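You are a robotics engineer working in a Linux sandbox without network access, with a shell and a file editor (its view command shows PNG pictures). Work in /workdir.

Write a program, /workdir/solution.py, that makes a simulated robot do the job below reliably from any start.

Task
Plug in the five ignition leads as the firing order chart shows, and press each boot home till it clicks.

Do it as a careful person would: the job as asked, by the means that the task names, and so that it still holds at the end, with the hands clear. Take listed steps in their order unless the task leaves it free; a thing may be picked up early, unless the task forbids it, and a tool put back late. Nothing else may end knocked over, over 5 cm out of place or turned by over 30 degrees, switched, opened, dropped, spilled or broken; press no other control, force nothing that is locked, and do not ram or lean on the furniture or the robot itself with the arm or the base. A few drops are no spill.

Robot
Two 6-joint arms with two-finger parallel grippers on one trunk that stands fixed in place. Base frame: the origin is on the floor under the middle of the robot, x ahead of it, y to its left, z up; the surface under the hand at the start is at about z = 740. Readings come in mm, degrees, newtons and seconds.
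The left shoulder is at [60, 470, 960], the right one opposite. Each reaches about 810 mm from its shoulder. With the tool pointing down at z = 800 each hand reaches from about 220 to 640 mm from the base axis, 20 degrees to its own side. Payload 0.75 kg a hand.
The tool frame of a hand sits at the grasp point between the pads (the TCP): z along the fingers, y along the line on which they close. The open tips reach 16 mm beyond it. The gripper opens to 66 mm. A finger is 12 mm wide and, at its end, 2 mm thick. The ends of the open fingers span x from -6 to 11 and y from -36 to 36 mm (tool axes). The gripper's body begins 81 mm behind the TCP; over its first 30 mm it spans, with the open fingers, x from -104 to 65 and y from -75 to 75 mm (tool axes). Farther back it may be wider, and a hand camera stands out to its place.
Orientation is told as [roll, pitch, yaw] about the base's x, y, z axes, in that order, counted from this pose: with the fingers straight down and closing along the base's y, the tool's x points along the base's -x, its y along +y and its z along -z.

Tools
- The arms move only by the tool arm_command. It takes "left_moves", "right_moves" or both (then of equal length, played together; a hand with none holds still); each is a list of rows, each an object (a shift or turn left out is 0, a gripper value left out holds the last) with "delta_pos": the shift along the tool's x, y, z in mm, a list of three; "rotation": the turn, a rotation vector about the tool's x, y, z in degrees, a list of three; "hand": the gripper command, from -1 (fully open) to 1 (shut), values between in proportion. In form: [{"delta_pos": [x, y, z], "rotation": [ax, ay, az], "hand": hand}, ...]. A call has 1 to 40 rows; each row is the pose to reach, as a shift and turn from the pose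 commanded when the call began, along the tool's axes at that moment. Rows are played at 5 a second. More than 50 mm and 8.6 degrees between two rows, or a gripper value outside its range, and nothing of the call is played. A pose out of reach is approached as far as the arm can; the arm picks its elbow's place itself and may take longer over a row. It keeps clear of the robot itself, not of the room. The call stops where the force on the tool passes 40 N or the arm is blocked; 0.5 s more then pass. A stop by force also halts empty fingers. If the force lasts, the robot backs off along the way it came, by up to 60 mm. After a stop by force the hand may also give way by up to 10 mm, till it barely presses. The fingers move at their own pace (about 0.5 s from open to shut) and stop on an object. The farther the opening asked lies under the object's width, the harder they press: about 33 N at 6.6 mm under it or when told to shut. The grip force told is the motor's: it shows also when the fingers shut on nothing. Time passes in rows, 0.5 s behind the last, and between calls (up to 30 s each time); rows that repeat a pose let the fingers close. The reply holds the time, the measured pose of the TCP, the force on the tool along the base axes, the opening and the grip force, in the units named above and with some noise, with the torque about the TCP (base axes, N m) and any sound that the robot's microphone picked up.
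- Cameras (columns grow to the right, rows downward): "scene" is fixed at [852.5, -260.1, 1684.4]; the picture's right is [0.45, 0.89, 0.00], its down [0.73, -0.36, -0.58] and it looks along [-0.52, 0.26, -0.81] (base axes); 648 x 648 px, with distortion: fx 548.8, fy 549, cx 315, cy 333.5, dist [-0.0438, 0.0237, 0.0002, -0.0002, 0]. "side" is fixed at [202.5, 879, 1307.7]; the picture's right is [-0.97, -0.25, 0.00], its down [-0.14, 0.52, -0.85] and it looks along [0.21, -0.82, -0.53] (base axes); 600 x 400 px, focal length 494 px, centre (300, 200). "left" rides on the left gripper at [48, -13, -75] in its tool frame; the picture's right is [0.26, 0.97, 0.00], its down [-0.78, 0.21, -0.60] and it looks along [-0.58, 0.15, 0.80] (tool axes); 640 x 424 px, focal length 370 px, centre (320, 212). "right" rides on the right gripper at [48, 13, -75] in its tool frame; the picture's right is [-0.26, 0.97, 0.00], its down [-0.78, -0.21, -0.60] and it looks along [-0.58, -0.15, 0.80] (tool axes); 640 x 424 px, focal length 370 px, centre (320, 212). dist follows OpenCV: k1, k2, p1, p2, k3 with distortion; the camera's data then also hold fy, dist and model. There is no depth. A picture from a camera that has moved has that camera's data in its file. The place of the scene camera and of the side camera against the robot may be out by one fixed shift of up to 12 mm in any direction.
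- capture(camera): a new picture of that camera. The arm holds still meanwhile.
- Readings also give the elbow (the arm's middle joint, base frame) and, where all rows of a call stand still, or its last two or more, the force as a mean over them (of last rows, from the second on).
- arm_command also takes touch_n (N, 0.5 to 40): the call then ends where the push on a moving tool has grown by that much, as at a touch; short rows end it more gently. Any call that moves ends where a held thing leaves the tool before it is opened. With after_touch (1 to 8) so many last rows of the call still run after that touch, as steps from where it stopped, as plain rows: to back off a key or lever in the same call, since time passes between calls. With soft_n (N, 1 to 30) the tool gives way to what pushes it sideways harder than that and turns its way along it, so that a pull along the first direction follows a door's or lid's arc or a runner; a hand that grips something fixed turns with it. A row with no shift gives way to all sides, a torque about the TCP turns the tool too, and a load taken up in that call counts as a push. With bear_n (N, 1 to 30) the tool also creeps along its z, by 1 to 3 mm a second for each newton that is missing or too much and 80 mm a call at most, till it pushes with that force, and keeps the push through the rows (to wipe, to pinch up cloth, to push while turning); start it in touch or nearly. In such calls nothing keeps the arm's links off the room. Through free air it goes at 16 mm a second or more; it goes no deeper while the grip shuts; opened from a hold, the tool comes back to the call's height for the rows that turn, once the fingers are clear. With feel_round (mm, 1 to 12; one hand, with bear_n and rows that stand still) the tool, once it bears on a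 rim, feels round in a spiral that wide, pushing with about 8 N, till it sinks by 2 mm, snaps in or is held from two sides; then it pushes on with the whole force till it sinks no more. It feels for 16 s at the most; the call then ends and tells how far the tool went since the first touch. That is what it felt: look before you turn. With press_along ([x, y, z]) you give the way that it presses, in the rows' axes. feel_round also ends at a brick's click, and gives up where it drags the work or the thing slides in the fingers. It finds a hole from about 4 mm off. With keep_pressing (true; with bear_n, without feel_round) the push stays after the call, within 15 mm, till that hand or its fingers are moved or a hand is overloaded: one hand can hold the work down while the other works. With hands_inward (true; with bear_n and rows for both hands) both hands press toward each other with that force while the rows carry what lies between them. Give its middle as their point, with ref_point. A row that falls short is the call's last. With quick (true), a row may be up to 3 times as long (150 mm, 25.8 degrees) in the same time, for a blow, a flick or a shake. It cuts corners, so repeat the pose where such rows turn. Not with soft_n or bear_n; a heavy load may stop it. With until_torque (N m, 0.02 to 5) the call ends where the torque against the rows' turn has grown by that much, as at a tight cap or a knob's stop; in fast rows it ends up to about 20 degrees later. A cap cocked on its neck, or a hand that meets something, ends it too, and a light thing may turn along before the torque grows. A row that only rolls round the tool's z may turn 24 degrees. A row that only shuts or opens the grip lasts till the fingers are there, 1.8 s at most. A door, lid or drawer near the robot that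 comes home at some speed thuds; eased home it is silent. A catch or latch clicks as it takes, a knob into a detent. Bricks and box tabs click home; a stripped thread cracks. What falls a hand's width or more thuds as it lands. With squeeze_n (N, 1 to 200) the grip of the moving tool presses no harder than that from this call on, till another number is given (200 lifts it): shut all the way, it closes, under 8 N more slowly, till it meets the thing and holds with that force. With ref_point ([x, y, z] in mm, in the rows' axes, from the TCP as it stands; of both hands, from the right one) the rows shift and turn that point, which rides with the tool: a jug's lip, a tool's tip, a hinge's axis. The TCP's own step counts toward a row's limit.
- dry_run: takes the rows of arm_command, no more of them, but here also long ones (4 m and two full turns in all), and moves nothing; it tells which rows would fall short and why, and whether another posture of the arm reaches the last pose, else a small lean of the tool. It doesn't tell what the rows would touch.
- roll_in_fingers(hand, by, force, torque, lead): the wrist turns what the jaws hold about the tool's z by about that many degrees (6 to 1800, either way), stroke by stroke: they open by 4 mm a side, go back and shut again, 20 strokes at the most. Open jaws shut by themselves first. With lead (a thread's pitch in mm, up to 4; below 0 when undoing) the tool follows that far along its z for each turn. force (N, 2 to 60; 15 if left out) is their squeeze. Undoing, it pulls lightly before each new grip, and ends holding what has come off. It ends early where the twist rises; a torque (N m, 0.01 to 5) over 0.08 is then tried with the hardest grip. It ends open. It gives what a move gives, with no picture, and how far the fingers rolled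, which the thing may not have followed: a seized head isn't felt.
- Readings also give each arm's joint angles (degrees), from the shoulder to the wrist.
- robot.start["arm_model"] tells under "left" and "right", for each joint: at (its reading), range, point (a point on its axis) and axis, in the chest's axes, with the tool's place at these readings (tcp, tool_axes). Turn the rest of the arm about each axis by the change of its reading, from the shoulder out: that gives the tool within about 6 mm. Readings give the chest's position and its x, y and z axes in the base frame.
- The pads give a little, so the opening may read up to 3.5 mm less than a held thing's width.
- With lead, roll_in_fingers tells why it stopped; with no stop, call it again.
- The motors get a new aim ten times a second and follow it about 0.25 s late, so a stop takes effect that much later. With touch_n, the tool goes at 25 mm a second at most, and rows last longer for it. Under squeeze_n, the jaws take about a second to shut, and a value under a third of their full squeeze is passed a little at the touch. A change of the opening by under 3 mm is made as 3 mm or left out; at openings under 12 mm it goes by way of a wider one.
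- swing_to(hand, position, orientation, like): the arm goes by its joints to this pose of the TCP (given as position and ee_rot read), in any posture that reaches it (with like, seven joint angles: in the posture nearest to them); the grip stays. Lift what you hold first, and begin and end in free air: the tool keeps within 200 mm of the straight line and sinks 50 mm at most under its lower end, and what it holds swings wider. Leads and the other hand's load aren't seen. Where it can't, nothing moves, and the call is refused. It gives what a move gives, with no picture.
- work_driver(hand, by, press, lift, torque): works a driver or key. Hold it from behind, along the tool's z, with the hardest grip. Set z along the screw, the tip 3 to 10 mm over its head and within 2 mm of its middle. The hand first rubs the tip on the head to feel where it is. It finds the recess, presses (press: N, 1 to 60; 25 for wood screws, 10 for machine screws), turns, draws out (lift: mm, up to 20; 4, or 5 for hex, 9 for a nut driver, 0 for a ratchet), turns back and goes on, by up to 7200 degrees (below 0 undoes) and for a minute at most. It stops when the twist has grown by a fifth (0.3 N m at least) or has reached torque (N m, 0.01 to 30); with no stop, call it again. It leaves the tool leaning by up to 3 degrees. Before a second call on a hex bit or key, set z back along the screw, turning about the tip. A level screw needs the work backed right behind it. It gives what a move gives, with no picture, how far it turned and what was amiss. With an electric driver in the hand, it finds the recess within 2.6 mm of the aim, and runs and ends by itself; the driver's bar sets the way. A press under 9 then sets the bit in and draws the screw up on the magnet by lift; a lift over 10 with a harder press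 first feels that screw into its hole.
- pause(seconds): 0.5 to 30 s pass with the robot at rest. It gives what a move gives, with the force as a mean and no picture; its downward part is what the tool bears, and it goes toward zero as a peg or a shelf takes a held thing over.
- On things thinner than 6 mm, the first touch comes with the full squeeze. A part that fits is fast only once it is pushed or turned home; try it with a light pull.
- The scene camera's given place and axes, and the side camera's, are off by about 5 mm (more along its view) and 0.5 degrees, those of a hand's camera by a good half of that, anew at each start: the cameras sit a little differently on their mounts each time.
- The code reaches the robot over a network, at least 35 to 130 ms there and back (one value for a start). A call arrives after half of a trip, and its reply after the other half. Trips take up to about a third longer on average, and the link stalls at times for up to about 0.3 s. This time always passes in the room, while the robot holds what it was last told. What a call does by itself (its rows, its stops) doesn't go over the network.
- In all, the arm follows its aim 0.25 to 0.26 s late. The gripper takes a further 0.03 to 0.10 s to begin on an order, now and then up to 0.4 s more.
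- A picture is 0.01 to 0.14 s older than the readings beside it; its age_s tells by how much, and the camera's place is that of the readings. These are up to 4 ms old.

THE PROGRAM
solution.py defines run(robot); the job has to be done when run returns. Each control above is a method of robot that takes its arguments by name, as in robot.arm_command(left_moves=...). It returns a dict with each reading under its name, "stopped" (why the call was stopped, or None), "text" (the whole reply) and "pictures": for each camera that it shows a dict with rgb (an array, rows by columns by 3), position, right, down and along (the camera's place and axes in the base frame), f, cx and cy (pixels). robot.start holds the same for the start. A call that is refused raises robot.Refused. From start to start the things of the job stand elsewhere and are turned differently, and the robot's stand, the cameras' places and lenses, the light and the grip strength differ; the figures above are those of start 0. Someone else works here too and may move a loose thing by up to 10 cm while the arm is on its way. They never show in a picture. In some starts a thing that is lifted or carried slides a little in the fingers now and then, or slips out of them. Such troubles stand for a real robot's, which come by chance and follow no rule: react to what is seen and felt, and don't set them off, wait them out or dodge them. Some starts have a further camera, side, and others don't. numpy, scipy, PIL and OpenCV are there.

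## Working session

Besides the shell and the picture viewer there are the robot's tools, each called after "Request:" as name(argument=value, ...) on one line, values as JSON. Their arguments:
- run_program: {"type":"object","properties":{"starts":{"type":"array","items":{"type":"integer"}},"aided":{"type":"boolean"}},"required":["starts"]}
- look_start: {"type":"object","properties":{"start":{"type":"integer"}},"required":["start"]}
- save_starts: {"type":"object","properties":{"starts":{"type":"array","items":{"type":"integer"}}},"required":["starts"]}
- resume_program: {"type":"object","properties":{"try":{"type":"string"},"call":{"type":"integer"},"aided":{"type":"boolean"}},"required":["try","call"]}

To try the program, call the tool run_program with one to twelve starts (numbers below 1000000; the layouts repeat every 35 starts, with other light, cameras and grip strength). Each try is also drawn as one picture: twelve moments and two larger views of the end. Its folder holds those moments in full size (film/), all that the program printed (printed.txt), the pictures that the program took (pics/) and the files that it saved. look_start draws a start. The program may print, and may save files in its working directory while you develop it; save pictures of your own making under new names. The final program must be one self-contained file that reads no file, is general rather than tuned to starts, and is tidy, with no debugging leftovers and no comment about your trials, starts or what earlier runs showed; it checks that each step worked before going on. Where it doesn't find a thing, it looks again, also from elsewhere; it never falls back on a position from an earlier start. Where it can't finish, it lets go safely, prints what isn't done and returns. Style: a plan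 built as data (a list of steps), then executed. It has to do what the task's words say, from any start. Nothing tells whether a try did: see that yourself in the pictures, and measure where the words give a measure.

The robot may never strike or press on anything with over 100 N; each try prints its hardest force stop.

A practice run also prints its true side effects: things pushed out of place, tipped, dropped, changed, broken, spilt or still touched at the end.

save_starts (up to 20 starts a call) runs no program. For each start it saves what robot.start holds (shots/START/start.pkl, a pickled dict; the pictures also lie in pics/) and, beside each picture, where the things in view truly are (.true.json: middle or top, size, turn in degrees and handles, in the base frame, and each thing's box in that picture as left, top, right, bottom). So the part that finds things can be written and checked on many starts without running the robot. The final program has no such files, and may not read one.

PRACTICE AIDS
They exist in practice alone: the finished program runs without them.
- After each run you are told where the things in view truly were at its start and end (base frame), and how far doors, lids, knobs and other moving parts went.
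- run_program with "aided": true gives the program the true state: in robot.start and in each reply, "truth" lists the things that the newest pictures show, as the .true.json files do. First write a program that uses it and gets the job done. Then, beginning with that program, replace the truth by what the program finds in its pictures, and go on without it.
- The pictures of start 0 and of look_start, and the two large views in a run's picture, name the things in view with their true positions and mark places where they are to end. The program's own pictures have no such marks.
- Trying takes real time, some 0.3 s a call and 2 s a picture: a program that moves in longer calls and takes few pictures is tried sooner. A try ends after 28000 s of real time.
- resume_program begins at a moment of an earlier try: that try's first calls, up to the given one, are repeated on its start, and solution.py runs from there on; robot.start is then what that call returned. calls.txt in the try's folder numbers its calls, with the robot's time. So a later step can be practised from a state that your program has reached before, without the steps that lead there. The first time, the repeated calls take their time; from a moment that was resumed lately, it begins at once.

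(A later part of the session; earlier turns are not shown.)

Request:
resume_program(try="018_start0", call=58, aided=true)

```text
start 0: the program ran to its end; ended at 110 s after 4 calls; force stops 0; side effects: spark lead b is still touched; picture: runs/020_start0/film.png
truly, at the start (base frame, mm): red ignition lead middle [517.0, 479.0, 744.0]; red short boot middle [402.0, 426.0, 748.0], turned 126.0 degrees; red long boot middle [423.0, 377.0, 749.0], turned 126.0 degrees; red ignition lead middle [437.0, 321.0, 744.0]; red short boot middle [319.0, 277.0, 748.0], turned 122.0 degrees; red long boot middle [337.0, 226.0, 749.0], turned 122.0 degrees; red ignition lead middle [495.0, -293.0, 744.0]; red short boot middle [395.0, -216.0, 748.0], turned 65.0 degrees; red long boot middle [362.0, -258.0, 749.0], turned 65.0 degrees; red ignition lead middle [371.0, -294.0, 746.0]; red short boot middle [243.0, -269.0, 748.0], turned 113.0 degrees; red long boot middle [253.0, -321.0, 749.0], turned 113.0 degrees; black ignition lead middle [228.0, 72.0, 744.0]; black short boot middle [225.0, 229.0, 748.0], turned 1.0 degrees; black short boot middle [231.0, -85.0, 748.0], turned -179.0 degrees
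truly, at the end (base frame, mm): red ignition lead middle [517.0, 479.0, 744.0]; red short boot middle [402.0, 426.0, 748.0], turned 126.0 degrees; red long boot middle [423.0, 377.0, 749.0], turned 126.0 degrees; red ignition lead middle [260.0, -33.0, 1089.0]; red short boot middle [296.0, 2.0, 914.0], turned -144.0 degrees; red long boot middle [237.0, 110.0, 1143.0], turned -57.0 degrees; red ignition lead middle [495.0, -293.0, 744.0]; red short boot middle [395.0, -216.0, 748.0], turned 65.0 degrees; red long boot middle [362.0, -258.0, 749.0], turned 65.0 degrees; red ignition lead middle [371.0, -294.0, 746.0]; red short boot middle [243.0, -269.0, 748.0], turned 113.0 degrees; red long boot middle [253.0, -321.0, 749.0], turned 113.0 degrees; black ignition lead middle [228.0, 72.0, 744.0]; black short boot middle [225.0, 229.0, 748.0], turned 1.0 degrees; black short boot middle [231.0, -85.0, 748.0], turned -179.0 degrees; firing order chart middle [722.0, 64.0, 873.0], turned -92.0 degrees
```

```bash
cd /workdir; sed 's/np.float64//g; s/array//g' runs/020_start0/log.txt | cut -c1-200
```

```text
  view 0 right call 2 t=106
hang [((0.58), ([-94.58, -33.98, 166.19]), ([ 0.05,  0.27, -0.96]))]
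options [((0.83), 131), ((0.82), 121), ((0.82), 111), ((0.81), 101), ((0.7), 90)]
  view 1 right call 4 t=110
refind [ 0.8   5.13  0.   -0.12  2.18 -0.83] [0.0]
Traceback (most recent call last):
  File "solution.py", line 7, in run
    job.take(B); save('taken',job,A,B)
    ~~~~~~~~^^^
  File "/workdir/dev/sol.py", line 1288, in take
    seen = self.refind(arm.look(), boot, frame, HANGING)
  File "/workdir/dev/sol.py", line 1159, in refind
    raise Trouble("the boot is no longer where it was")
sol.Trouble: the boot is no longer where it was
```

```bash
cd /workdir; ls; ls src dev runs; wc -l src/*.py; cat solution.py
```

```text
dev
pics
runs
shots
solution.py
src
start0
v
dev:
__pycache__
ba0.py
bases.pk
bfit0.py
bfit1.py
bfit2.py
build.sh
comp.py
comp2.py
dv.py
edge0.py
eng.pkl
ex.py
fr.py
kin0.py
kin1.py
lag.py
lib.py
reach.py
reach2.py
reach3.py
rec.py
res0.pkl
res1.pkl
sc0.py
sol.py
state0.pk
sv.py
t1.py
t2.py
t3.py
t4.py
t5.py
t6.py
t7.py
tri0.py
util.py

runs:
003_start0
004_start0
005_start1
005_start20
005_start5
006_start0
007_start0
007_start1
007_start20
007_start5
008_start0
009_start0
010_start0
011_start0
012_start0
013_start0
014_start0
015_start10
015_start12
015_start15
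015_start16
015_start19
015_start3
016_start0
017_start0
018_start0
019_start0
020_start0

src:
a_geom.py
b_shapes.py
c_view.py
d_arm.py
e_room.py
f_job.py
z_dev.py
  108 src/a_geom.py
  211 src/b_shapes.py
  272 src/c_view.py
  288 src/d_arm.py
  166 src/e_room.py
  296 src/f_job.py
    4 src/z_dev.py
 1345 total
import sys; sys.path.insert(0,'/workdir/dev')
from dv import *
def run(robot):
    robot=instrument(robot); job,A,B=load('/workdir/runs/018_start0/presented.st',robot)
    try:
        L,R=job.arms
        job.take(B); save('taken',job,A,B)
        A=job.approach(A); B=job.approach(B); save('near',job,A,B); truth(robot)
        job.plug(A); job.leave(A); job.park(L); truth(robot); job.plug(B); job.leave(B); job.park(R); truth(robot)
        save('done',job,A,B)
    except Exception: traceback.print_exc(file=sys.stdout)
```

```bash
cd /workdir; cat src/a_geom.py src/b_shapes.py
```

```text
"""Plug in five ignition leads as the firing order chart shows.

All places are in the engine's frame (mm, degrees): the origin is on the table
under the distributor's centre tower, the axes are those of the robot's base.
"""
from collections import namedtuple
from functools import cached_property, lru_cache
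from itertools import permutations, product

import cv2
import numpy as np
from scipy import ndimage
from scipy.spatial import cKDTree
from scipy.spatial.transform import Rotation

# ------------------------------------------------------------------ geometry

X, Y, Z = np.eye(3)
DOWN = np.diag([-1.0, 1.0, -1.0])
TABLE_Z = 740.0


class Trouble(Exception):
    """A step did not work."""


def norm(v):
    return np.linalg.norm(v, axis=-1)


def unit(v):
    v = np.asarray(v, float)
    return v / np.maximum(norm(v), 1e-9)[..., None]


def ramp(x, low, high):
    return np.clip((x - low) / (high - low), 0, 1)


def turn(vector):
    return Rotation.from_rotvec(vector, degrees=True).as_matrix()


def turn_of(matrix):
    return Rotation.from_matrix(matrix).as_rotvec(degrees=True)


def pose(axes, place):
    result = np.eye(4)
    result[:3, :3], result[:3, 3] = axes, place
    return result


def inverse(T):
    return pose(T[:3, :3].T, -T[:3, :3].T @ T[:3, 3])


def apply(T, points):
    return np.asarray(points, float) @ T[:3, :3].T + T[:3, 3]


def shifted(T, shift):
    return pose(T[:3, :3], T[:3, 3] + shift)


def nudge(x):
    """The pose given by a rotation vector and a shift."""
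    return pose(turn(x[:3]), x[3:])


def gap(A, B):
    """The rotation vector and shift that lead from pose A to B, in A's axes."""
    step = inverse(A) @ B
    return np.r_[turn_of(step[:3, :3]), step[:3, 3]]


def squared_up(axes):
    u, _, v = np.linalg.svd(axes)
    return u @ v


def leaning(heading, lean):
    """Tool axes with the fingers leaning from straight down toward a heading."""
    return turn(Z * heading) @ turn(-Y * lean) @ DOWN


def heading_of(v):
    return np.degrees(np.arctan2(v[1], v[0]))


def angle_between(a, b):
    return np.degrees(np.arccos(np.clip(unit(a) @ unit(b), -1, 1)))


def between(A, B, step=35.0, angle=6.0):
    """Poses along the straight way from A to B, without A."""
    w = turn_of(A[:3, :3].T @ B[:3, :3])
    shift = B[:3, 3] - A[:3, 3]
    n = int(max(1, np.ceil(norm(shift) / step), np.ceil(norm(w) / angle)))
    return [pose(A[:3, :3] @ turn(w * k / n), A[:3, 3] + shift * k / n) for k in range(1, n + 1)]


def slopes(function, x, step=0.01):
    """A function's value and Jacobian."""
    value = function(x)
    return value, np.array([(function(x + step * e) - value) / step for e in np.eye(len(x))]).T


# -------------------------------------------------------------------- shapes

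def circle(centre, axis, radius, spacing=2.5):
    """Points and tangents of a circle."""
    u = unit(np.cross(axis, [0.3, 0.5, 0.8]))
    v = np.cross(axis, u)
    t = np.linspace(0, 2 * np.pi, int(np.clip(6.3 * radius / spacing, 12, 60)), endpoint=False)[:, None]
    return centre + radius * (np.cos(t) * u + np.sin(t) * v), np.cos(t) * v - np.sin(t) * u


def segment(a, b, count):
    t = (np.arange(count)[:, None] + 0.5) / count
    return a + t * (b - a), np.tile(unit(b - a), (count, 1))


def joined(parts):
    return tuple(np.concatenate(column) for column in zip(*parts))


def rectangle(centre, u, v, count):
    corners = np.array(centre) + [u + v, v - u, -u - v, u - v]
    return joined(segment(corners[k - 1], corners[k], count) for k in range(4))


class Cone(namedtuple("Cone", "origin axis r0 h0 r1 h1")):
    """A cut cone or cylinder, with radius r0 at height h0 along its axis and r1 at h1."""

    def flanks(self, eye, count):
        """Points and tangents of the two outline edges that are seen from eye."""
        height = (eye - self.origin) @ self.axis
        out = eye - self.origin - height * self.axis
        u = unit(out)
        v = np.cross(self.axis, u)
        cos = np.clip((self.r0 + self.taper * (height - self.h0)) / max(norm(out), 1e-6), -1, 1)
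        ends = [[self.origin + h * self.axis + r * (cos * u + side * np.sqrt(1 - cos ** 2) * v)
                 for r, h in ((self.r0, self.h0), (self.r1, self.h1))] for side in (1, -1)]
        return joined([segment(*ends[0], count), segment(*ends[1][::-1], count)])

    @property
    def taper(self):
        return (self.r1 - self.r0) / (self.h1 - self.h0)

    def hides(self, points, ways):
        """Which of the rays that start at points run through this cone."""
        p = points - self.origin
        h, dh = p @ self.axis, ways @ self.axis
        dh = np.where(np.abs(dh) < 1e-6, 1e-6, dh)
        ta, tb = (self.h0 + 0.1 - h) / dh, (self.h1 - 0.1 - h) / dh
        first, last = np.maximum(np.minimum(ta, tb), 0.5), np.maximum(ta, tb)
        r, dr = self.r0 - 0.25 + self.taper * (h - self.h0), self.taper * dh
        a = 1 - dh ** 2 - dr ** 2
        b = (p * ways).sum(1) - h * dh - r * dr
        c = (p * p).sum(1) - h ** 2 - r ** 2
        nearest = np.clip(-b / np.where(np.abs(a) < 1e-9, 1e-9, a), first, last)
        return (first < last) & (np.min([(a * t + 2 * b) * t + c for t in (first, last, nearest)], axis=0) < 0)

    def distance(self, points):
        p = points - self.origin
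        h = p @ self.axis
        inside = np.clip(h, self.h0, self.h1)
        out = norm(p - h[:, None] * self.axis) - self.r0 - self.taper * (inside - self.h0)
        return np.hypot(np.maximum(out, 0), h - inside)


class Box(namedtuple("Box", "low high")):
    def hides(self, points, ways):
        ways = np.where(np.abs(ways) < 1e-6, 1e-6, ways)
        ta, tb = (np.add(self.low, 0.2) - points) / ways, (np.subtract(self.high, 0.2) - points) / ways
        return np.maximum(np.minimum(ta, tb).max(1), 0.5) < np.maximum(ta, tb).min(1)

    def distance(self, points):
        return norm(points - np.clip(points, self.low, self.high))


def turned(origin, axis, *profile):
    """The cones of a turned part, from its (radius, height) pairs."""
    return [Cone(np.array(origin, float), axis, *a, *b) for a, b in zip(profile, profile[1:]) if b[1] > a[1]]


def hidden(points, eye, solids):
    ways = unit(eye - points)
    return np.any([solid.hides(points, ways) for solid in solids], axis=0)


# ---------------------------------------------------------------- the engine

WELLS = {n: np.array([109.6, 67.4 - 85 * (n - 1), 75]) for n in (1, 2, 3, 4)}
FIRING_ORDER = (1, 3, 4, 2)
# As on the chart, the towers follow the firing order clockwise from the yellow one.
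TOWERS = {n: turn(-90 * k * Z) @ [-26.15, 26.15, 95.2] for k, n in enumerate(FIRING_ORDER)}
SOCKETS = {**{f"well {n}": place for n, place in WELLS.items()},
           **{f"tower {n}": place for n, place in TOWERS.items()},
           "centre tower": np.array([0, 0, 95.2]), "coil": np.array([0, -150.1, 115.2])}
PLATE = Box((-63.9, -255.6, -5), (164.9, 134.4, 7.3))


class Engine:
    """The engine's solids and the edges that show in pictures."""

    def __init__(self):
        coil = SOCKETS["coil"] * [1, 1, 0]
        self.outlined = (turned((0, 0, 0), Z, (49.9, 34.2), (49.9, 48.3), (51.9, 48.3), (49.2, 75))
                         + turned(coil, Z, (26.9, 7), (26.9, 84.1), (10.4, 96.4))
                         + turned((-0.6, 0, 32.9), Y, (18.5, 69.6), (18.5, 82.5))
                         + turned((139.1, 0, 62.4), Y, (12.6, -222), (12.6, 102))
                         + turned((0, 102.3, 62.4), X, (12.6, 80), (12.6, 139))
                         + turned((0, -222.3, 62.4), X, (12.6, 80), (12.6, 139)))
        self.solids = (turned((0, 0, 0), Z, (25, 7), (25, 34.2))
                       + turned((79.9, 0, 62.4), Y, (12.6, -222), (12.6, 102))
                       + [Box((80, -222, 0), (139, 102, 75)), Box((67.5, -231, 0), (151.5, 111, 63)), PLATE])
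        edges = [circle(Z * h, Z, r) for r, h in ((49.2, 75), (51.9, 48.3), (49.9, 34.2))]
        edges += [circle(coil + Z * h, Z, 26.9, 5) for h in (28.3, 48.2, 84.1)]
        edges += [circle(np.array([-0.6, y, 32.9]), Y, 18.5, 6) for y in (69.6, 82.5)]
        edges.append(rectangle((50.5, -60.6, 7.3), 114.4 * X, 195 * Y, 30))
        mouths = []
        for name, top in SOCKETS.items():
            if name.startswith("well"):
                mouths.append(circle(top, Z, 6.4))
                edges += [circle(top, Z, 16.3, 5), rectangle(top + [-11.8, -31, 0], 12.3 * X, 10.2 * Y, 4),
                          rectangle((67.3, top[1], 47.8), 11.1 * Z, 11.2 * Y, 4)]
            else:
                r, foot = 10 if name == "tower 1" else 9.5, top[2] - (18.8 if name == "coil" else 20.2)
                mouths.append(circle(top, Z, 3.7))
                edges += [circle(top * [1, 1, 0] + Z * h, Z, r, 4) for h in (foot, top[2] - 2.3)]
                side, chamfer = turned(top * [1, 1, 0], Z, (r, foot), (r, top[2] - 2.3), (r - 2.3, top[2]))
                self.outlined.append(side)
                self.solids.append(chamfer)
        self.solids += self.outlined
        self.mouths, self.edges = joined(mouths), joined(edges)

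    def outline(self, eye):
        """Points and tangents of the edges seen from eye, and which of them are dark inside."""
        flanks = [cone.flanks(eye, int(np.clip((cone.h1 - cone.h0) / 4.5, 3, 24))) for cone in self.outlined]
        points, tangents = joined([self.mouths, self.edges] + flanks)
        seen = ~hidden(points, eye, self.solids)
        return points[seen], tangents[seen], (np.arange(len(points)) < len(self.mouths[0]))[seen]

    @cached_property
    def distances(self):
        grid = np.moveaxis(np.mgrid[-120:220:4, -320:200:4, 0:184:4], 0, -1)
        return np.min([solid.distance(grid.reshape(-1, 3).astype(np.float32)) for solid in self.solids],
                      axis=0).reshape(grid.shape[:3])

    def distance(self, points):
        return ndimage.map_coordinates(self.distances, (points - [-120, -320, 0]).T / 4, order=1, mode="nearest")


ENGINE = Engine()


# ----------------------------------------------------------------- the boots

class Boot(namedtuple("Boot", "radius body pin_radius pin colour pin_colour")):
    """A kind of boot. Its frame sits where the body meets the pin, with z toward the tip."""

    TAPER, NECK, CABLE = 10, 4.25, 3.1

    @property
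    def tip(self):
        return Z * self.pin

    @property
    def tail(self):
        return -Z * (self.body + self.TAPER)

    @property
    def cones(self):
        chamfer = self.pin_radius / 3
        return turned((0, 0, 0), Z, (self.NECK, self.tail[2]), (self.radius, -self.body), (self.radius, 0),
                      (self.pin_radius, 0), (self.pin_radius, self.pin - chamfer), (self.pin_radius - chamfer, self.pin))

    def outline(self, eye):
        """Points and tangents of the edges seen from eye, all in the boot's frame."""
        cones = self.cones
        rims = [circle(Z * h, Z, r, 1.2) for r, h in
                ((self.NECK, self.tail[2]), (self.radius, 0), (cones[-1].r0, cones[-1].h0), (cones[-1].r1, self.pin))]
        rims[2] = tuple(part[(rims[2][0] - Z * cones[-1].h0) @ eye * (eye[2] - self.pin) < 0] for part in rims[2])
        points, tangents = joined([cone.flanks(eye, int(cone.h1 - cone.h0)) for cone in cones] + rims)
        cable = Cone(self.tail, Z, self.CABLE, -20, self.CABLE, 0)
        seen = ~hidden(points, eye, cones + [cable])
        return points[seen], tangents[seen]


LONG = Boot(9.25, 22, 6.75, 40, "red", "black")
SHORT = Boot(8.25, 20, 3.6, 14, "red", "brass")
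BLACK = Boot(8.25, 20, 3.6, 14, "black", "brass")


def boot_pose(place, way):
    """The frame of a boot that points this way, with its y upward."""
    across = unit(np.cross(Z, way) + 1e-6 * unit(np.cross(X + 0.1 * Y, way)))
    return pose(np.c_[across, np.cross(unit(way), across), unit(way)], place)




def standing(place, heading=0):
    """The frame of a boot that points down, as taken by a hand with this heading."""
    return pose(turn(Z * heading) @ np.c_[-Y, -X, -Z], place)


def seated_solids(boot, socket):
    """A plugged boot and the stiff start of its cable."""
    return turned(SOCKETS[socket], Z, (boot.radius, 0), (boot.radius, boot.body), (boot.NECK, boot.body + boot.TAPER),
                  (1, boot.body + 35))


def arch(a, b, length):
    """Points along a cable of this length that rises from both of its ends."""
    t = np.linspace(0, np.pi, 24)[:, None]
    return (a + b) / 2 + (a - b) / 2 * np.cos(t) + Z * np.sin(t) * max(30, length - 0.65 * norm(a - b)) / 2
```

```bash
cd /workdir; cat src/c_view.py
```

```text
# ------------------------------------------------------------------ pictures

def given_pose(picture):
    return pose(squared_up(np.c_[picture["right"], picture["down"], picture["along"]]), picture["position"])


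class View:
    """A picture, with its camera's pose in the engine's frame."""

    def __init__(self, picture, camera):
        self.pose = camera
        self.rgb = np.ascontiguousarray(picture["rgb"])
        self.focal = np.array([picture["f"], picture.get("fy", picture["f"])])
        self.centre = np.array([picture["cx"], picture["cy"]]) - 0.5
        self.distortion = np.array(picture.get("dist", np.zeros(5)), float)
        self.covered = np.zeros(self.rgb.shape[:2], np.uint8)
        soft = cv2.GaussianBlur(self.rgb.astype(np.float32), (0, 0), 0.7)
        total = soft.sum(2) + 40
        # brightness, redness, yellowness
        self.tones = np.dstack([np.log(total), 4 * (soft[..., 0] - soft[..., 1]) / total,
                                4 * (soft[..., 1] - soft[..., 2]) / total])

    @property
    def eye(self):
        return self.pose[:3, 3]

    @cached_property
    def colours(self):
        """How red, black and brass each pixel is, judged against the table's tan."""
        logs = np.log(cv2.GaussianBlur(self.rgb.astype(np.float32), (0, 0), 0.6) + 8)
        red, yellow, light = logs[..., 0] - logs[..., 1], logs[..., 1] - logs[..., 2], logs.mean(2)
        tan = (red > 0.05) & (red < 0.45) & (yellow > 0.12) & (yellow < 0.7) & (light > np.percentile(light, 50))
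        tan = tan if tan.sum() > 500 else light > np.percentile(light, 50)
        red, yellow, light = (tone - np.median(tone[tan]) for tone in (red, yellow, light))
        redness = ramp(red, 0.22, 0.45)
        return {"red": redness, "brass": ramp(yellow, 0.08, 0.25) * (1 - redness),
                "black": ramp(-light, 0.3, 0.6) * ramp(-yellow - red, 0.02, 0.17) * (1 - redness)}

    def project(self, points, camera=None):
        local = apply(inverse(self.pose if camera is None else camera), points)
        flat = local[..., :2] / np.maximum(local[..., 2:], 1.0)
        r2 = np.minimum((flat ** 2).sum(-1, keepdims=True), 2.0)
        k1, k2, _, _, k3 = self.distortion
        return flat * (1 + r2 * (k1 + r2 * (k2 + r2 * k3))) * self.focal + self.centre

    def rays(self, pixels):
        bent = flat = (np.asarray(pixels, float) - self.centre) / self.focal
        k1, k2, _, _, k3 = self.distortion
        for _ in range(4):
            r2 = (flat ** 2).sum(-1, keepdims=True)
            flat = bent / (1 + r2 * (k1 + r2 * (k2 + r2 * k3)))
        return unit(np.concatenate([flat, np.ones_like(flat[..., :1])], -1) @ self.pose[:3, :3].T)

    def on_level(self, pixels, z):
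        """Where the rays of these pixels meet the level z."""
        rays = self.rays(pixels)
        return self.eye + rays * (z - self.eye[2]) / np.minimum(rays[..., 2:], -1e-3)

    def shows(self, pixels, border=3):
        """Which pixels lie in the picture and are not covered."""
        size = np.array(self.covered.shape[::-1])
        u, v = np.moveaxis(np.clip(np.round(pixels), 0, size - 1).astype(int), -1, 0)
        return ((pixels > border) & (pixels < size - 1 - border)).all(-1) & (self.covered[v, u] == 0)

    def cover(self, points, margin=4):
        """Mark the convex body round these points as standing in the way."""
        hull = cv2.convexHull(np.clip(self.project(points), -5000, 5000).astype(np.int32))
        cv2.fillConvexPoly(self.covered, hull, 1)
        cv2.polylines(self.covered, [hull], True, 1, 2 * margin)

    def sample(self, pixels, image=None):
        flat = np.asarray(pixels, np.float32).reshape(-1, 2)
        image = self.tones if image is None else image
        padded = np.pad(flat, ((0, -len(flat) % 256), (0, 0))).reshape(-1, 256, 2)
        values = cv2.remap(image, padded, None, cv2.INTER_LINEAR, borderMode=cv2.BORDER_REPLICATE)
        return values.reshape(-1, *image.shape[2:])[:len(flat)].reshape(*np.shape(pixels)[:-1], *image.shape[2:])

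    def edge_pixels(self, points, tangents, camera=None):
        """Pixels and normals of model edges; a circle's normals point outward."""
        pixels = self.project(points, camera)
        along = unit(self.project(points + 0.1 * tangents, camera) - pixels)
        return pixels, np.c_[-along[:, 1], along[:, 0]]

    def nearest_edges(self, pixels, normals, reach, strength):
        """Seek along each normal for an edge: its pixel and how much to trust it."""
        steps = np.arange(-reach - 0.5, reach + 0.75, 0.5)
        lines = pixels[:, None] + steps[:, None] * normals[:, None]
        tones = np.mean([self.sample(lines + k * normals[:, None, ::-1] * [1, -1]) for k in (-1, 0, 1)], axis=0)
        rise, steps = strength(tones[:, 2:] - tones[:, :-2]), steps[1:-1]
        peaks = (rise[:, 1:-1] >= rise[:, 2:]) & (rise[:, 1:-1] > rise[:, :-2])
        merit = peaks * np.sqrt(np.maximum(rise[:, 1:-1], 0)) * np.exp(-1.4 * (steps[1:-1] / reach) ** 2)
        best = merit.argmax(1) + 1
        a, b, c = (rise[np.arange(len(rise)), best + k] for k in (-1, 0, 1))
        offset = steps[best] + 0.25 * np.clip((a - c) / np.minimum(a - 2 * b + c, -1e-9), -1, 1)
        return pixels + offset[:, None] * normals, np.clip((b - 0.012) / 0.05, 0, 1) * (merit.max(1) > 0)

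    def edge_maps(self, blur):
        """How strongly an edge runs through each pixel, for eight directions of its normal."""
        gx, gy = cv2.Sobel(self.tones, -1, 1, 0) / 8, cv2.Sobel(self.tones, -1, 0, 1) / 8
        across = [np.minimum(norm(gx * np.float32(np.cos(a)) + gy * np.float32(np.sin(a))) / 0.08, 1)
                  for a in np.arange(8) * np.pi / 8]
        return np.array([cv2.GaussianBlur(across[k] - 0.7 * across[k - 4], (0, 0), blur) * (self.covered == 0)
                         for k in range(8)])


def direction_bins(normals):
    return np.round(np.arctan2(normals[:, 1], normals[:, 0]) * 8 / np.pi).astype(int) % 8


Fit = namedtuple("Fit", "pose information count share")


def fit_engine(view, camera, reaches, stiffness=1.0):
    """The camera pose near the given one at which the engine's edges meet those of the picture."""
    prior, x = np.diag([0.5, 0.5, 0.5, 0.05, 0.05, 0.05]) * stiffness, np.zeros(6)
    for reach in reaches:
        now = camera @ nudge(x)
        points, tangents, dark = ENGINE.outline(now[:3, 3])
        pixels, normals = view.edge_pixels(points, tangents, now)
        seen = view.shows(pixels)
        if seen.sum() < 30:
            return Fit(camera, np.zeros((6, 6)), 0, 0)
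        points, normals, dark = points[seen], normals[seen], dark[seen]
        found, trust = view.nearest_edges(pixels[seen], normals, reach,
                                          lambda g: np.where(dark[:, None], g[..., 0], norm(g)))
        for _ in range(3):
            miss, J = slopes(lambda v: ((view.project(points, camera @ nudge(v)) - found) * normals).sum(1), x)
            weight = trust / (1 + (miss / max(0.6, reach / 4)) ** 2) ** 2
            information = J.T @ (weight[:, None] * J)
            x = x - np.linalg.solve(information + prior, J.T @ (weight * miss) + prior @ x)
    return Fit(camera @ nudge(x), information, weight.sum(), weight.mean())


def seek_engine_from_hand(view):
    """Fit the engine in a picture whose camera pose may be out by several degrees."""
    maps, guesses = np.pad(view.edge_maps(2.0), ((0, 0), (70, 70), (70, 70))), []
    for roll in (-9, -6, -3, 0, 3, 6, 9):
        for depth in (-15, 0, 15):
            camera = view.pose @ nudge([0, 0, roll, 0, 0, depth])
            pixels, normals = view.edge_pixels(*ENGINE.outline(camera[:3, 3])[:2], camera)
            seen = view.shows(pixels)
            votes = np.zeros((141, 141), np.float32)
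            for (u, v), k in zip(pixels[seen].astype(int), direction_bins(normals[seen])):
                votes += maps[k, v:v + 141, u:u + 141]
            dv, du = np.degrees((np.array(np.unravel_index(votes.argmax(), votes.shape)) - 70) / view.focal / 1.1)
            guesses.append((votes.max(), camera @ nudge([dv, -du, 0, 0, 0, 0])))
    guesses.sort(key=lambda guess: -guess[0])
    return max((fit_engine(view, camera, (10, 7, 5, 3, 2, 2)) for _, camera in guesses[:4]), key=lambda f: f.count)


def seek_engine_on_table(picture):
    """Search the table in a fixed camera's picture: the engine's pose in the base frame, and the fit."""
    view = View(picture, given_pose(picture))
    maps, best = view.edge_maps(1.2), (-np.inf, None)
    size = np.array(maps.shape[:0:-1])
    places = np.mgrid[250:600:4, -250:300:4, TABLE_Z:TABLE_Z + 1].reshape(3, -1).T
    for yaw in (0, -4, 4, -8, 8):
        middle = pose(turn(Z * yaw), places.mean(0))
        points, tangents, _ = ENGINE.outline(apply(inverse(middle), view.eye))
        points, tangents = points[::3] @ middle[:3, :3].T, tangents[::3] @ middle[:3, :3].T
        bins = direction_bins(view.edge_pixels(points + middle[:3, 3], tangents)[1])
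        votes = np.zeros(len(places))
        for point, k in zip(points, bins):
            u, v = np.clip(np.round(view.project(places + point)), 0, size - 1).astype(int).T
            votes += maps[k, v, u] / len(points)
        if votes.max() > best[0]:
            best = votes.max(), pose(middle[:3, :3], places[votes.argmax()])
    fit = fit_engine(view, inverse(best[1]) @ view.pose, (4, 3, 2, 2))
    return view.pose @ inverse(fit.pose), fit


def fit_boot(view, boot, guess, doubt, reach=3.0):
    """The boot's pose near the guess; doubt tells how far off that may be (turns and shifts, its own axes)."""
    prior, x = np.diag(1 / np.array(doubt, float) ** 2), np.zeros(6)
    widest = np.clip(reach * view.focal[0] / norm(guess[:3, 3] - view.eye), 3, 24)
    for reach in [*np.round(np.geomspace(widest, 2, 3 + int(widest / 5))), 2]:
        now = guess @ nudge(x)
        points, tangents = boot.outline(apply(inverse(now), view.eye))
        pixels, normals = view.edge_pixels(points, tangents, inverse(now) @ view.pose)
        seen = view.shows(pixels)
        if seen.sum() < 10:
            return Fit(guess, prior, 0, 0)
        points, normals = points[seen], normals[seen]
        found, trust = view.nearest_edges(pixels[seen], normals, reach, norm)
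        for _ in range(3):
            miss, J = slopes(lambda v: ((view.project(apply(guess @ nudge(v), points)) - found) * normals).sum(1), x)
            weight = trust / (1 + (miss / max(0.8, reach / 3)) ** 2) ** 2 * (2 / reach) ** 2
            information = J.T @ (weight[:, None] * J) + prior
            x = x - np.linalg.solve(information, J.T @ (weight * miss) + prior @ x)
    return Fit(guess @ nudge(x), information, weight.sum(), weight.mean())


def likeness(view, boot, places, ways):
    """How well the colours bear out boots that lie at these places and point these ways (0 to 1)."""
    sight = unit(places - view.eye)
    across = unit(np.cross(ways, sight))

    def share(colour, offsets, heights):
        u, h = np.array(list(product(offsets, heights)), float).T
        pixels = view.project(places[:, None] + u[:, None] * across[:, None] + h[:, None] * ways[:, None])
        return np.where(view.shows(pixels, 0), view.sample(pixels, view.colours[colour]), 0.3).mean(1)

    r, p = boot.radius, boot.pin_radius
    body = share(boot.colour, (-0.65 * r, 0, 0.65 * r), (-3, -10, -18))
    neck = share(boot.colour, (0,), (-26, -33, -40))
    pin = share(boot.pin_colour, (-0.5 * p, 0.5 * p), (0.45 * boot.pin, 0.8 * boot.pin))
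    spill = (share(boot.colour, (-1.35 * r, 1.35 * r), (-4, -16)) + share(boot.colour, (-8, 8), (-36,))
             + share(boot.pin_colour, (-p - 3, p + 3), (0.75 * boot.pin,))
             + share(boot.pin_colour, (0,), (boot.pin + 5,))) / 4
    return body ** 1.5 * np.sqrt(neck * pin) * (1 - spill) ** 1.5 * (np.abs((ways * sight).sum(1)) < 0.85)


def blobs(view, colour):
    """The middles of the patches of one colour, each with half its width in pixels."""
    mask = (view.colours[colour] > 0.5) & (view.covered == 0)
    width = cv2.GaussianBlur(ndimage.distance_transform_edt(ndimage.binary_closing(mask)), (0, 0), 1)
    rows, columns = np.nonzero((width > 1.2) & (width == ndimage.maximum_filter(width, 7)))
    return zip(np.c_[columns, rows], width[rows, columns])


def directions(spacing, tilts):
    """Unit vectors round the compass at these angles below the level."""
    return np.array([turn(Z * heading) @ turn(Y * tilt) @ X for tilt in tilts
                     for heading in np.arange(0, 360, spacing / max(np.cos(np.radians(tilt)), 0.01))])


LYING, HANGING = directions(6, [0]), directions(12, [42, 54, 66, 78, 90])
ANY_WAY = directions(12, [-40, -20, 0, 20, 40, 60, 78])
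Sighting = namedtuple("Sighting", "boot pose score")


def sight_boot(view, boot, guess, doubt, reach=3.0):
    """Fit a boot and score it by its colours and edges (0 to 1)."""
    fit = fit_boot(view, boot, guess, doubt, reach)
    colours = likeness(view, boot, fit.pose[None, :3, 3], fit.pose[None, :3, 2])[0]
    return Sighting(boot, fit.pose, colours * ramp(fit.share, 0.2, 0.8))


def spot_boots(view, boot, levels, ways, allowed):
    """The boots that show on these levels, point these ways and lie at allowed places, best first."""
    guesses = []
    for colour, radius, height in ((boot.colour, boot.radius, -11), (boot.pin_colour, boot.pin_radius, boot.pin / 2)):
        for pixel, width in blobs(view, colour):
            points = view.on_level(pixel, np.array(levels)[:, None])
            size = width * ((points - view.eye) @ view.pose[:3, 2]) / view.focal[0] / radius
            points = points[(size > (0.3 if colour == "brass" else 0.6)) & (size < 1.6) & (norm(points - view.eye) < 750)]
            points = points[allowed(points)] if len(points) else points
            if len(points):
                shifts = (-8, -4, 0, 4, 8) if height > 10 else (-4, 0, 4)
                k, w, h = (index.ravel() for index in np.meshgrid(range(len(points)), range(len(ways)), shifts))
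                places = points[k] - ways[w] * (height + h)[:, None]
                scores = likeness(view, boot, places, ways[w])
                # One picture tells little about the slant along the line of sight, so keep a guess for each.
                slants = np.round(3 * ways[w] @ view.rays(pixel))
                for best in ((scores * (slants == slant)).argmax() for slant in set(slants)):
                    if scores[best] > max(0.25, 0.7 * scores.max()):
                        guesses.append(Sighting(boot, boot_pose(places[best], ways[w[best]]), scores[best]))

    def alike(a, b):
        rays = unit([apply(s.pose, -10 * Z) - view.eye for s in (a, b)])
        return norm(rays[0] - rays[1]) * norm(a.pose[:3, 3] - view.eye) < 12

    tried, found = [], []
    doubt = [4, 15, 1, 3, 3, 3] if ways is LYING else [15, 15, 1, 20, 20, 20]
    for guess in sorted(guesses, key=lambda g: -g.score):
        same = [other for other in tried if alike(guess, other)]
        if len(same) < 6 and all(angle_between(guess.pose[:3, 2], other.pose[:3, 2]) > 10 for other in same):
            tried.append(guess)
    for sighting in sorted((sight_boot(view, boot, guess.pose, doubt) for guess in tried), key=lambda s: -s.score):
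        if sighting.score > 0.22 and not any(alike(sighting, other) for other in found):
            found.append(sighting)
    return found
```

```bash
cd /workdir; cat src/d_arm.py
```

```text
# ---------------------------------------------------------------------- arms

OPEN = 66.0
NO_PUSH = (np.zeros(3), np.zeros(3))  # a point and a force in the tool's frame
# One finger as seen in the tool's frame, with its pad at y = 0.
FINGER = np.array([(-5, 1, 16), (7.5, 0.7, 16), (7.5, 3, 16), (-5, 3, 16),
                   (-22, 4, -55), (29, 4, -45), (29, 19, -50), (-22, 19, -55)], float)


def fingers(width):
    return [(FINGER + Y * width / 2) * [1, side, 1] for side in (1, -1)]


def block(low, high, spacing=13):
    """Points on the faces of a box."""
    grid = np.stack(np.meshgrid(*[np.linspace(a, b, int((b - a) / spacing) + 2) for a, b in zip(low, high)],
                                indexing="ij"), -1)
    face = np.ones(grid.shape[:3], bool)
    face[1:-1, 1:-1, 1:-1] = False
    return grid[face]


@lru_cache(None)
def hand_points(width, side):
    """Points on a hand in its tool frame: fingers, rail, camera, bracket and motor."""
    rings = [finger[:4] * (1 - t) + finger[4:] * t for finger in fingers(width) for t in np.linspace(0, 1.35, 13)]
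    rail = 42 + max(width, 20) / 2
    return np.concatenate(rings + [(ring + np.roll(ring, 1, 0)) / 2 for ring in rings] + [
        block((-32, -rail, -111), (32, rail, -81)), block((37, -13 * side - 12, -95), (65, -13 * side + 12, -72)),
        block((-101, -22, -120), (-55, 22, -90)), block((-32, -32, -200), (32, 32, -111), 25)])


def hold_for(angle, bite):
    """A boot's frame in the tool's, held at this angle to the fingers and this far in from their corner."""
    along, out = turn(Y * angle) @ Z, turn(Y * angle) @ -X
    return pose(np.c_[-Y, -out, along], (FINGER[0] @ out - bite) * out + 19.5 * along)


def squared_hold(hold):
    """The same hold, with the boot's frame rolled to lie square to the fingers."""
    up = unit(np.cross(hold[:3, 2], -Y))
    return pose(np.c_[np.cross(up, hold[:3, 2]), up, hold[:3, 2]], hold[:3, 3])


class Linkage:
    """An arm's six joints, as the robot describes them."""

    USED = [0, 1, 3, 4, 5, 6]
    MASSES = np.array([0, 0.8, 0.32, 0.41, 0.12, 0.62])  # kg
    GIVE = np.array([0.4, 0.15, 0.17, 0.65, 0.47, 1.0])  # degrees per N m
    FRICTION = np.array([0.29, 0.1, 0.45, 0.13, 0.13, 0.3])  # degrees

    def __init__(self, model, chest):
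        self.at, self.range = np.array(model["at"])[self.USED], np.array(model["range"])[self.USED]
        self.points = apply(chest, np.array(model["point"])[self.USED])
        self.axes = unit(np.array(model["axis"])[self.USED]) @ chest[:3, :3].T
        self.home = chest @ pose(squared_up(np.array(model["tool_axes"]).T), model["tcp"])

    def chain(self, q):
        """The tool's pose and each joint's point and axis."""
        T, points, axes = np.eye(4), np.empty((6, 3)), np.empty((6, 3))
        for k, R in enumerate(turn(self.axes * (q - self.at)[:, None])):
            points[k], axes[k] = apply(T, self.points[k]), T[:3, :3] @ self.axes[k]
            T = T @ pose(R, self.points[k] - R @ self.points[k])
        return T @ self.home, points, axes

    def tool(self, q):
        return self.chain(q)[0]

    def solve(self, goal, q):
        """The joint angles near q that come nearest to the goal, and whether they reach it."""
        for _ in range(30):
            T, points, axes = self.chain(q)
            miss = np.r_[3 * turn_of(goal[:3, :3] @ T[:3, :3].T), goal[:3, 3] - T[:3, 3]]
            if np.abs(miss).max() < 0.02:
                return q, True
            J = np.vstack([3 * axes.T, np.radians(np.cross(axes, T[:3, 3] - points).T)])
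            step = np.linalg.solve(J.T @ J + 0.003 * np.eye(6), J.T @ miss)
            q = q + step / max(1, np.abs(step).max() / 15)
        return q, False

    def ease(self, q):
        """Degrees to spare before a joint limit, the stretched elbow or the straight wrist."""
        return min((q - self.range[:, 0]).min() - 2, (self.range[:, 1] - q).min() - 2, q[2] - 24, q[4] - 9)

    def lead(self, q, way, push):
        """How far the soft joints' commands must lead to bear the arm, move it this way and push so."""
        T, points, axes = self.chain(q)
        middles = np.array([points[0], 0.3 * points[1] + 0.7 * points[2], *(points[2:5] + points[3:]) / 2,
                            apply(T, [-12, 0, -100])])

        def torques(places, forces):
            return np.einsum("jkd,jd->jk", np.cross(places - points[:, None], forces), axes) / 1000

        weight = np.triu(torques(middles, np.outer(self.MASSES, 9.81 * Z))).sum(1)
        pushing = torques(apply(T, push[0])[None], T[:3, :3] @ push[1])[:, 0]
        friction = self.FRICTION + [0, 0.09 * abs(weight[1] + pushing[1]), 0, 0, 0, 0]
        return self.GIVE * (weight + pushing) + way * friction


class Arm:
    """An arm that learns from its views of the engine where its tool truly is."""

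    # How far off the joint readings, the camera's mount and the base may be.
    DOUBT = np.array([1.5, 0.6, 0.8, 3, 2, 3] + [0.25] * 3 + [3] * 3 + [0.15, 0.15, 0.5] + [12] * 3)

    def __init__(self, robot, name, base):
        start = robot.start
        self.robot, self.name, self.side, self.base = robot, name, 1 if name == "left" else -1, base
        self.links = Linkage(start["arm_model"][name], pose(np.array(start["chest axes"]).T, start["chest position"]))
        self.errors, self.sightings = np.zeros(18), []
        self.opening, self.boot, self.hold, self.other = OPEN, None, None, None
        self.trim = np.zeros((2, 6))
        self.read(start)
        self.command, self.in_step = self.told, False
        self.mount = inverse(self.told) @ given_pose(start["pictures"][name])

    # What the readings tell

    def read(self, reply):
        self.reply = reply
        axes = Rotation.from_euler("xyz", reply[self.name + "_ee_rot"], degrees=True).as_matrix() @ DOWN
        self.told = pose(axes, reply[self.name + "_position"])
        self.q = self.links.solve(self.told, np.array(reply[self.name + "_joint angles"])[Linkage.USED])[0]
        self.width = reply[self.name + "_grip_width"]
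        self.force = np.array(reply.get(self.name + "_mean force", reply[self.name + "_force"]))

    def call(self, control, **arguments):
        """Use one of the robot's controls and note whether both hands still hold what they held."""
        reply = getattr(self.robot, control)(**arguments)
        for arm in (self, self.other):
            arm.read(reply)
        if reply["stopped"] or any("out of reach" in key for key in reply):
            self.command, self.in_step = self.command_for(self.q), False
        for arm in (self, self.other):
            if arm.boot and arm.width < 2:
                arm.boot = None
                raise Trouble(f"the boot slipped out of the {arm.name} hand")
        return reply

    def true_tool(self, q, errors=None):
        errors = self.errors if errors is None else errors
        return nudge(errors[12:]) @ self.base @ self.links.tool(q + errors[:6])

    def true_mount(self, errors=None):
        return self.mount @ nudge((self.errors if errors is None else errors)[6:12])

    @property
    def tool(self):
        return self.true_tool(self.q)

    def joints_for(self, goal, q=None):
        """The joint readings at which the tool truly is at the goal, and whether it gets there."""
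        goal = inverse(nudge(self.errors[12:]) @ self.base) @ goal
        q, reached = self.links.solve(goal, (self.q if q is None else q) + self.errors[:6])
        return q - self.errors[:6], reached

    def follow(self, goals, start=None, q=None, step=40):
        """The joint angles along straight moves through the goals; the last is None if the arm cannot follow."""
        now = self.tool if start is None else start
        for goal in goals:
            for T in between(now, goal, step, step / 4):
                q, reached = self.joints_for(T, q)
                if not reached or self.links.ease(q) < min(0, self.links.ease(self.q) - 1):
                    yield None
                    return
                yield q
            now = goal

    def posture(self, goal):
        """The joint angles at a goal that is come to with the fingers down, or None."""
        shoulder = apply(self.base, self.links.points[1])
        out = (goal[:3, 3] - shoulder) * [1, 1, 0]
        start = pose(leaning(heading_of(out), 0), shoulder + 380 * unit(out))
        q = self.joints_for(start, np.array([-self.side * heading_of(out), 10, 85, 0, 85, 0]))[0]
        for T in between(start, goal, 150, 15):
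            q, reached = self.joints_for(T, q)
        return q if reached and self.links.ease(q) > 0 else None

    def points(self, q, width=None):
        """Points on the hand and the links."""
        T, joints, _ = self.links.chain(q + self.errors[:6])
        ends = joints[[1, 2, 4]]
        spines = [a + np.linspace(0, 1.1, 10)[:, None] * (b - a) for a, b in zip(ends, ends[1:])]
        links = [(spine[:, None] + circle(np.zeros(3), unit(spine[1] - spine[0]), 42, 50)[0]).reshape(-1, 3)
                 for spine in spines]
        hand = apply(T, hand_points(2 * round((self.width if width is None else width) / 2), self.side))
        return apply(nudge(self.errors[12:]) @ self.base, np.concatenate([hand] + links))

    # Looking

    def measure_mount(self):
        """Note where the camera is said to sit on the tool; the arm must be at rest."""
        self.mount = inverse(self.told) @ given_pose(self.robot.capture(camera=self.name)["pictures"][self.name])

    def look(self):
        picture = self.robot.capture(camera=self.name)["pictures"][self.name]
        self.q = self.links.solve(given_pose(picture) @ inverse(self.mount), self.q)[0]
        view = View(picture, self.tool @ self.true_mount())
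        for finger in fingers(self.width):
            view.cover(apply(self.tool, finger), 5 if len(self.sightings) > 3 else 14)
        return view

    def learn(self, fit):
        """Refine the arm's errors by one more sighting of the engine."""
        spread = np.linalg.inv(fit.information / 4 + 1e-4 * np.eye(6)) + np.diag([0.04] * 3 + [0.2] * 3) ** 2
        self.sightings.append((self.q, fit.pose, np.linalg.cholesky(np.linalg.inv(spread)).T))

        def misses(errors):
            mount = self.true_mount(errors)
            return np.concatenate([weight @ gap(camera, self.true_tool(q, errors) @ mount)
                                   for q, camera, weight in self.sightings])

        for _ in range(3):
            miss, J = slopes(misses, self.errors)
            weight = np.repeat(1 / (1 + (miss.reshape(-1, 6) ** 2).sum(1) / 40), 6)
            self.errors = self.errors - np.linalg.solve(J.T @ (weight[:, None] * J) + np.diag(self.DOUBT ** -2),
                                                        J.T @ (weight * miss) + self.errors / self.DOUBT ** 2)

    def aimed(self, axes, target, distance, pixel_rise=14):
        """The tool pose with these axes whose camera sees the target clear of the fingers."""
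        mount = self.true_mount()
        way = axes @ mount[:3, :3] @ turn(X * pixel_rise) @ Z
        return pose(axes, np.asarray(target) - way * distance - axes @ mount[:3, 3])

    # Moving

    def play(self, commands, **options):
        """Play poses given in the robot's own terms."""
        commands = [T for A, B in zip([self.command] + commands, commands) for T in between(A, B, 49, 8.4)]
        for first in range(0, len(commands), 40):
            batch = commands[first:first + 40]
            rows, self.command = self.rows(batch), batch[-1]
            reply = self.call("arm_command", **{self.name + "_moves": rows}, **options)
            if self.command is not batch[-1]:
                raise Trouble(f"the {self.name} arm was stopped: {reply['stopped'] or 'out of reach'}")

    def may_reach(self, *goals):
        """Whether the robot itself finds nothing against these poses."""
        commands = [self.command_for(self.posture(goal)) for goal in goals]
        reply = self.robot.dry_run(**{self.name + "_moves": self.rows(commands)})
        return not any("short" in key for key in reply)

    def rows(self, commands):
        return [{"rotation": step[:3].tolist(), "delta_pos": step[3:].tolist(), "hand": 1 - 2 * self.opening / OPEN}
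                for step in (gap(self.command, T) for T in commands)]

    def command_for(self, q, way=0, push=NO_PUSH):
        """What to command so that the joints, moving this way (-1 to 1 each), come to q."""
        trim = self.trim[0] * (1 - way) / 2 + self.trim[1] * (1 + way) / 2
        return self.links.tool(q + self.links.lead(q, way, push) + trim)

    def move(self, *goals, step=33.0, **options):
        """Move the tool along straight lines through the goals and let it stand there."""
        path, now = [self.q], self.tool
        for goal in goals:
            for T in between(now, goal, step, step / 5.5):
                path.append(self.joints_for(T, path[-1])[0])
            now = goal
        if len(path) > 3:
            path[-1:] = [path[-1] + share * (path[-2] - path[-1]) for share in (0.4, 0.1, 0)]
        ways = np.clip(np.diff(path, axis=0) / 0.04, -1, 1)
        self.way, self.aim = ways[-1], path[-1]
        commands = [self.command_for(q, way) for q, way in zip(path[1:], ways)]
        self.play(commands + [commands[-1]] * 2 + [self.command_for(path[-1])], **options)

    def settle(self, goal, within=0.6, point=(0, 0, 0)):
        """Move to the goal and correct what friction leaves, until this point of the tool is there."""
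        for _ in range(6):
            self.move(goal)
            if norm(apply(self.tool, point) - apply(goal, point)) < within:
                break
            miss = np.clip(self.aim - self.q, -0.4, 0.4)
            self.trim = np.clip(self.trim + 0.8 * miss * [self.way < -0.5, self.way > 0.5], -0.5, 0.5)

    def swing(self, q):
        """Go by the joints; afterwards the commanded pose is known exactly."""
        self.command, self.in_step = self.command_for(q), True
        angles = Rotation.from_matrix(self.command[:3, :3] @ DOWN).as_euler("xyz", degrees=True)
        self.call("swing_to", hand=self.name, position=self.command[:3, 3].tolist(), orientation=angles.tolist(),
                  like=np.insert(q, 2, 0).tolist())

    def grip(self, opening):
        self.opening, self.boot = opening, None
        self.play([self.command] * 5)

    def rest(self, seconds=0.5):
        self.call("pause", seconds=seconds)
```

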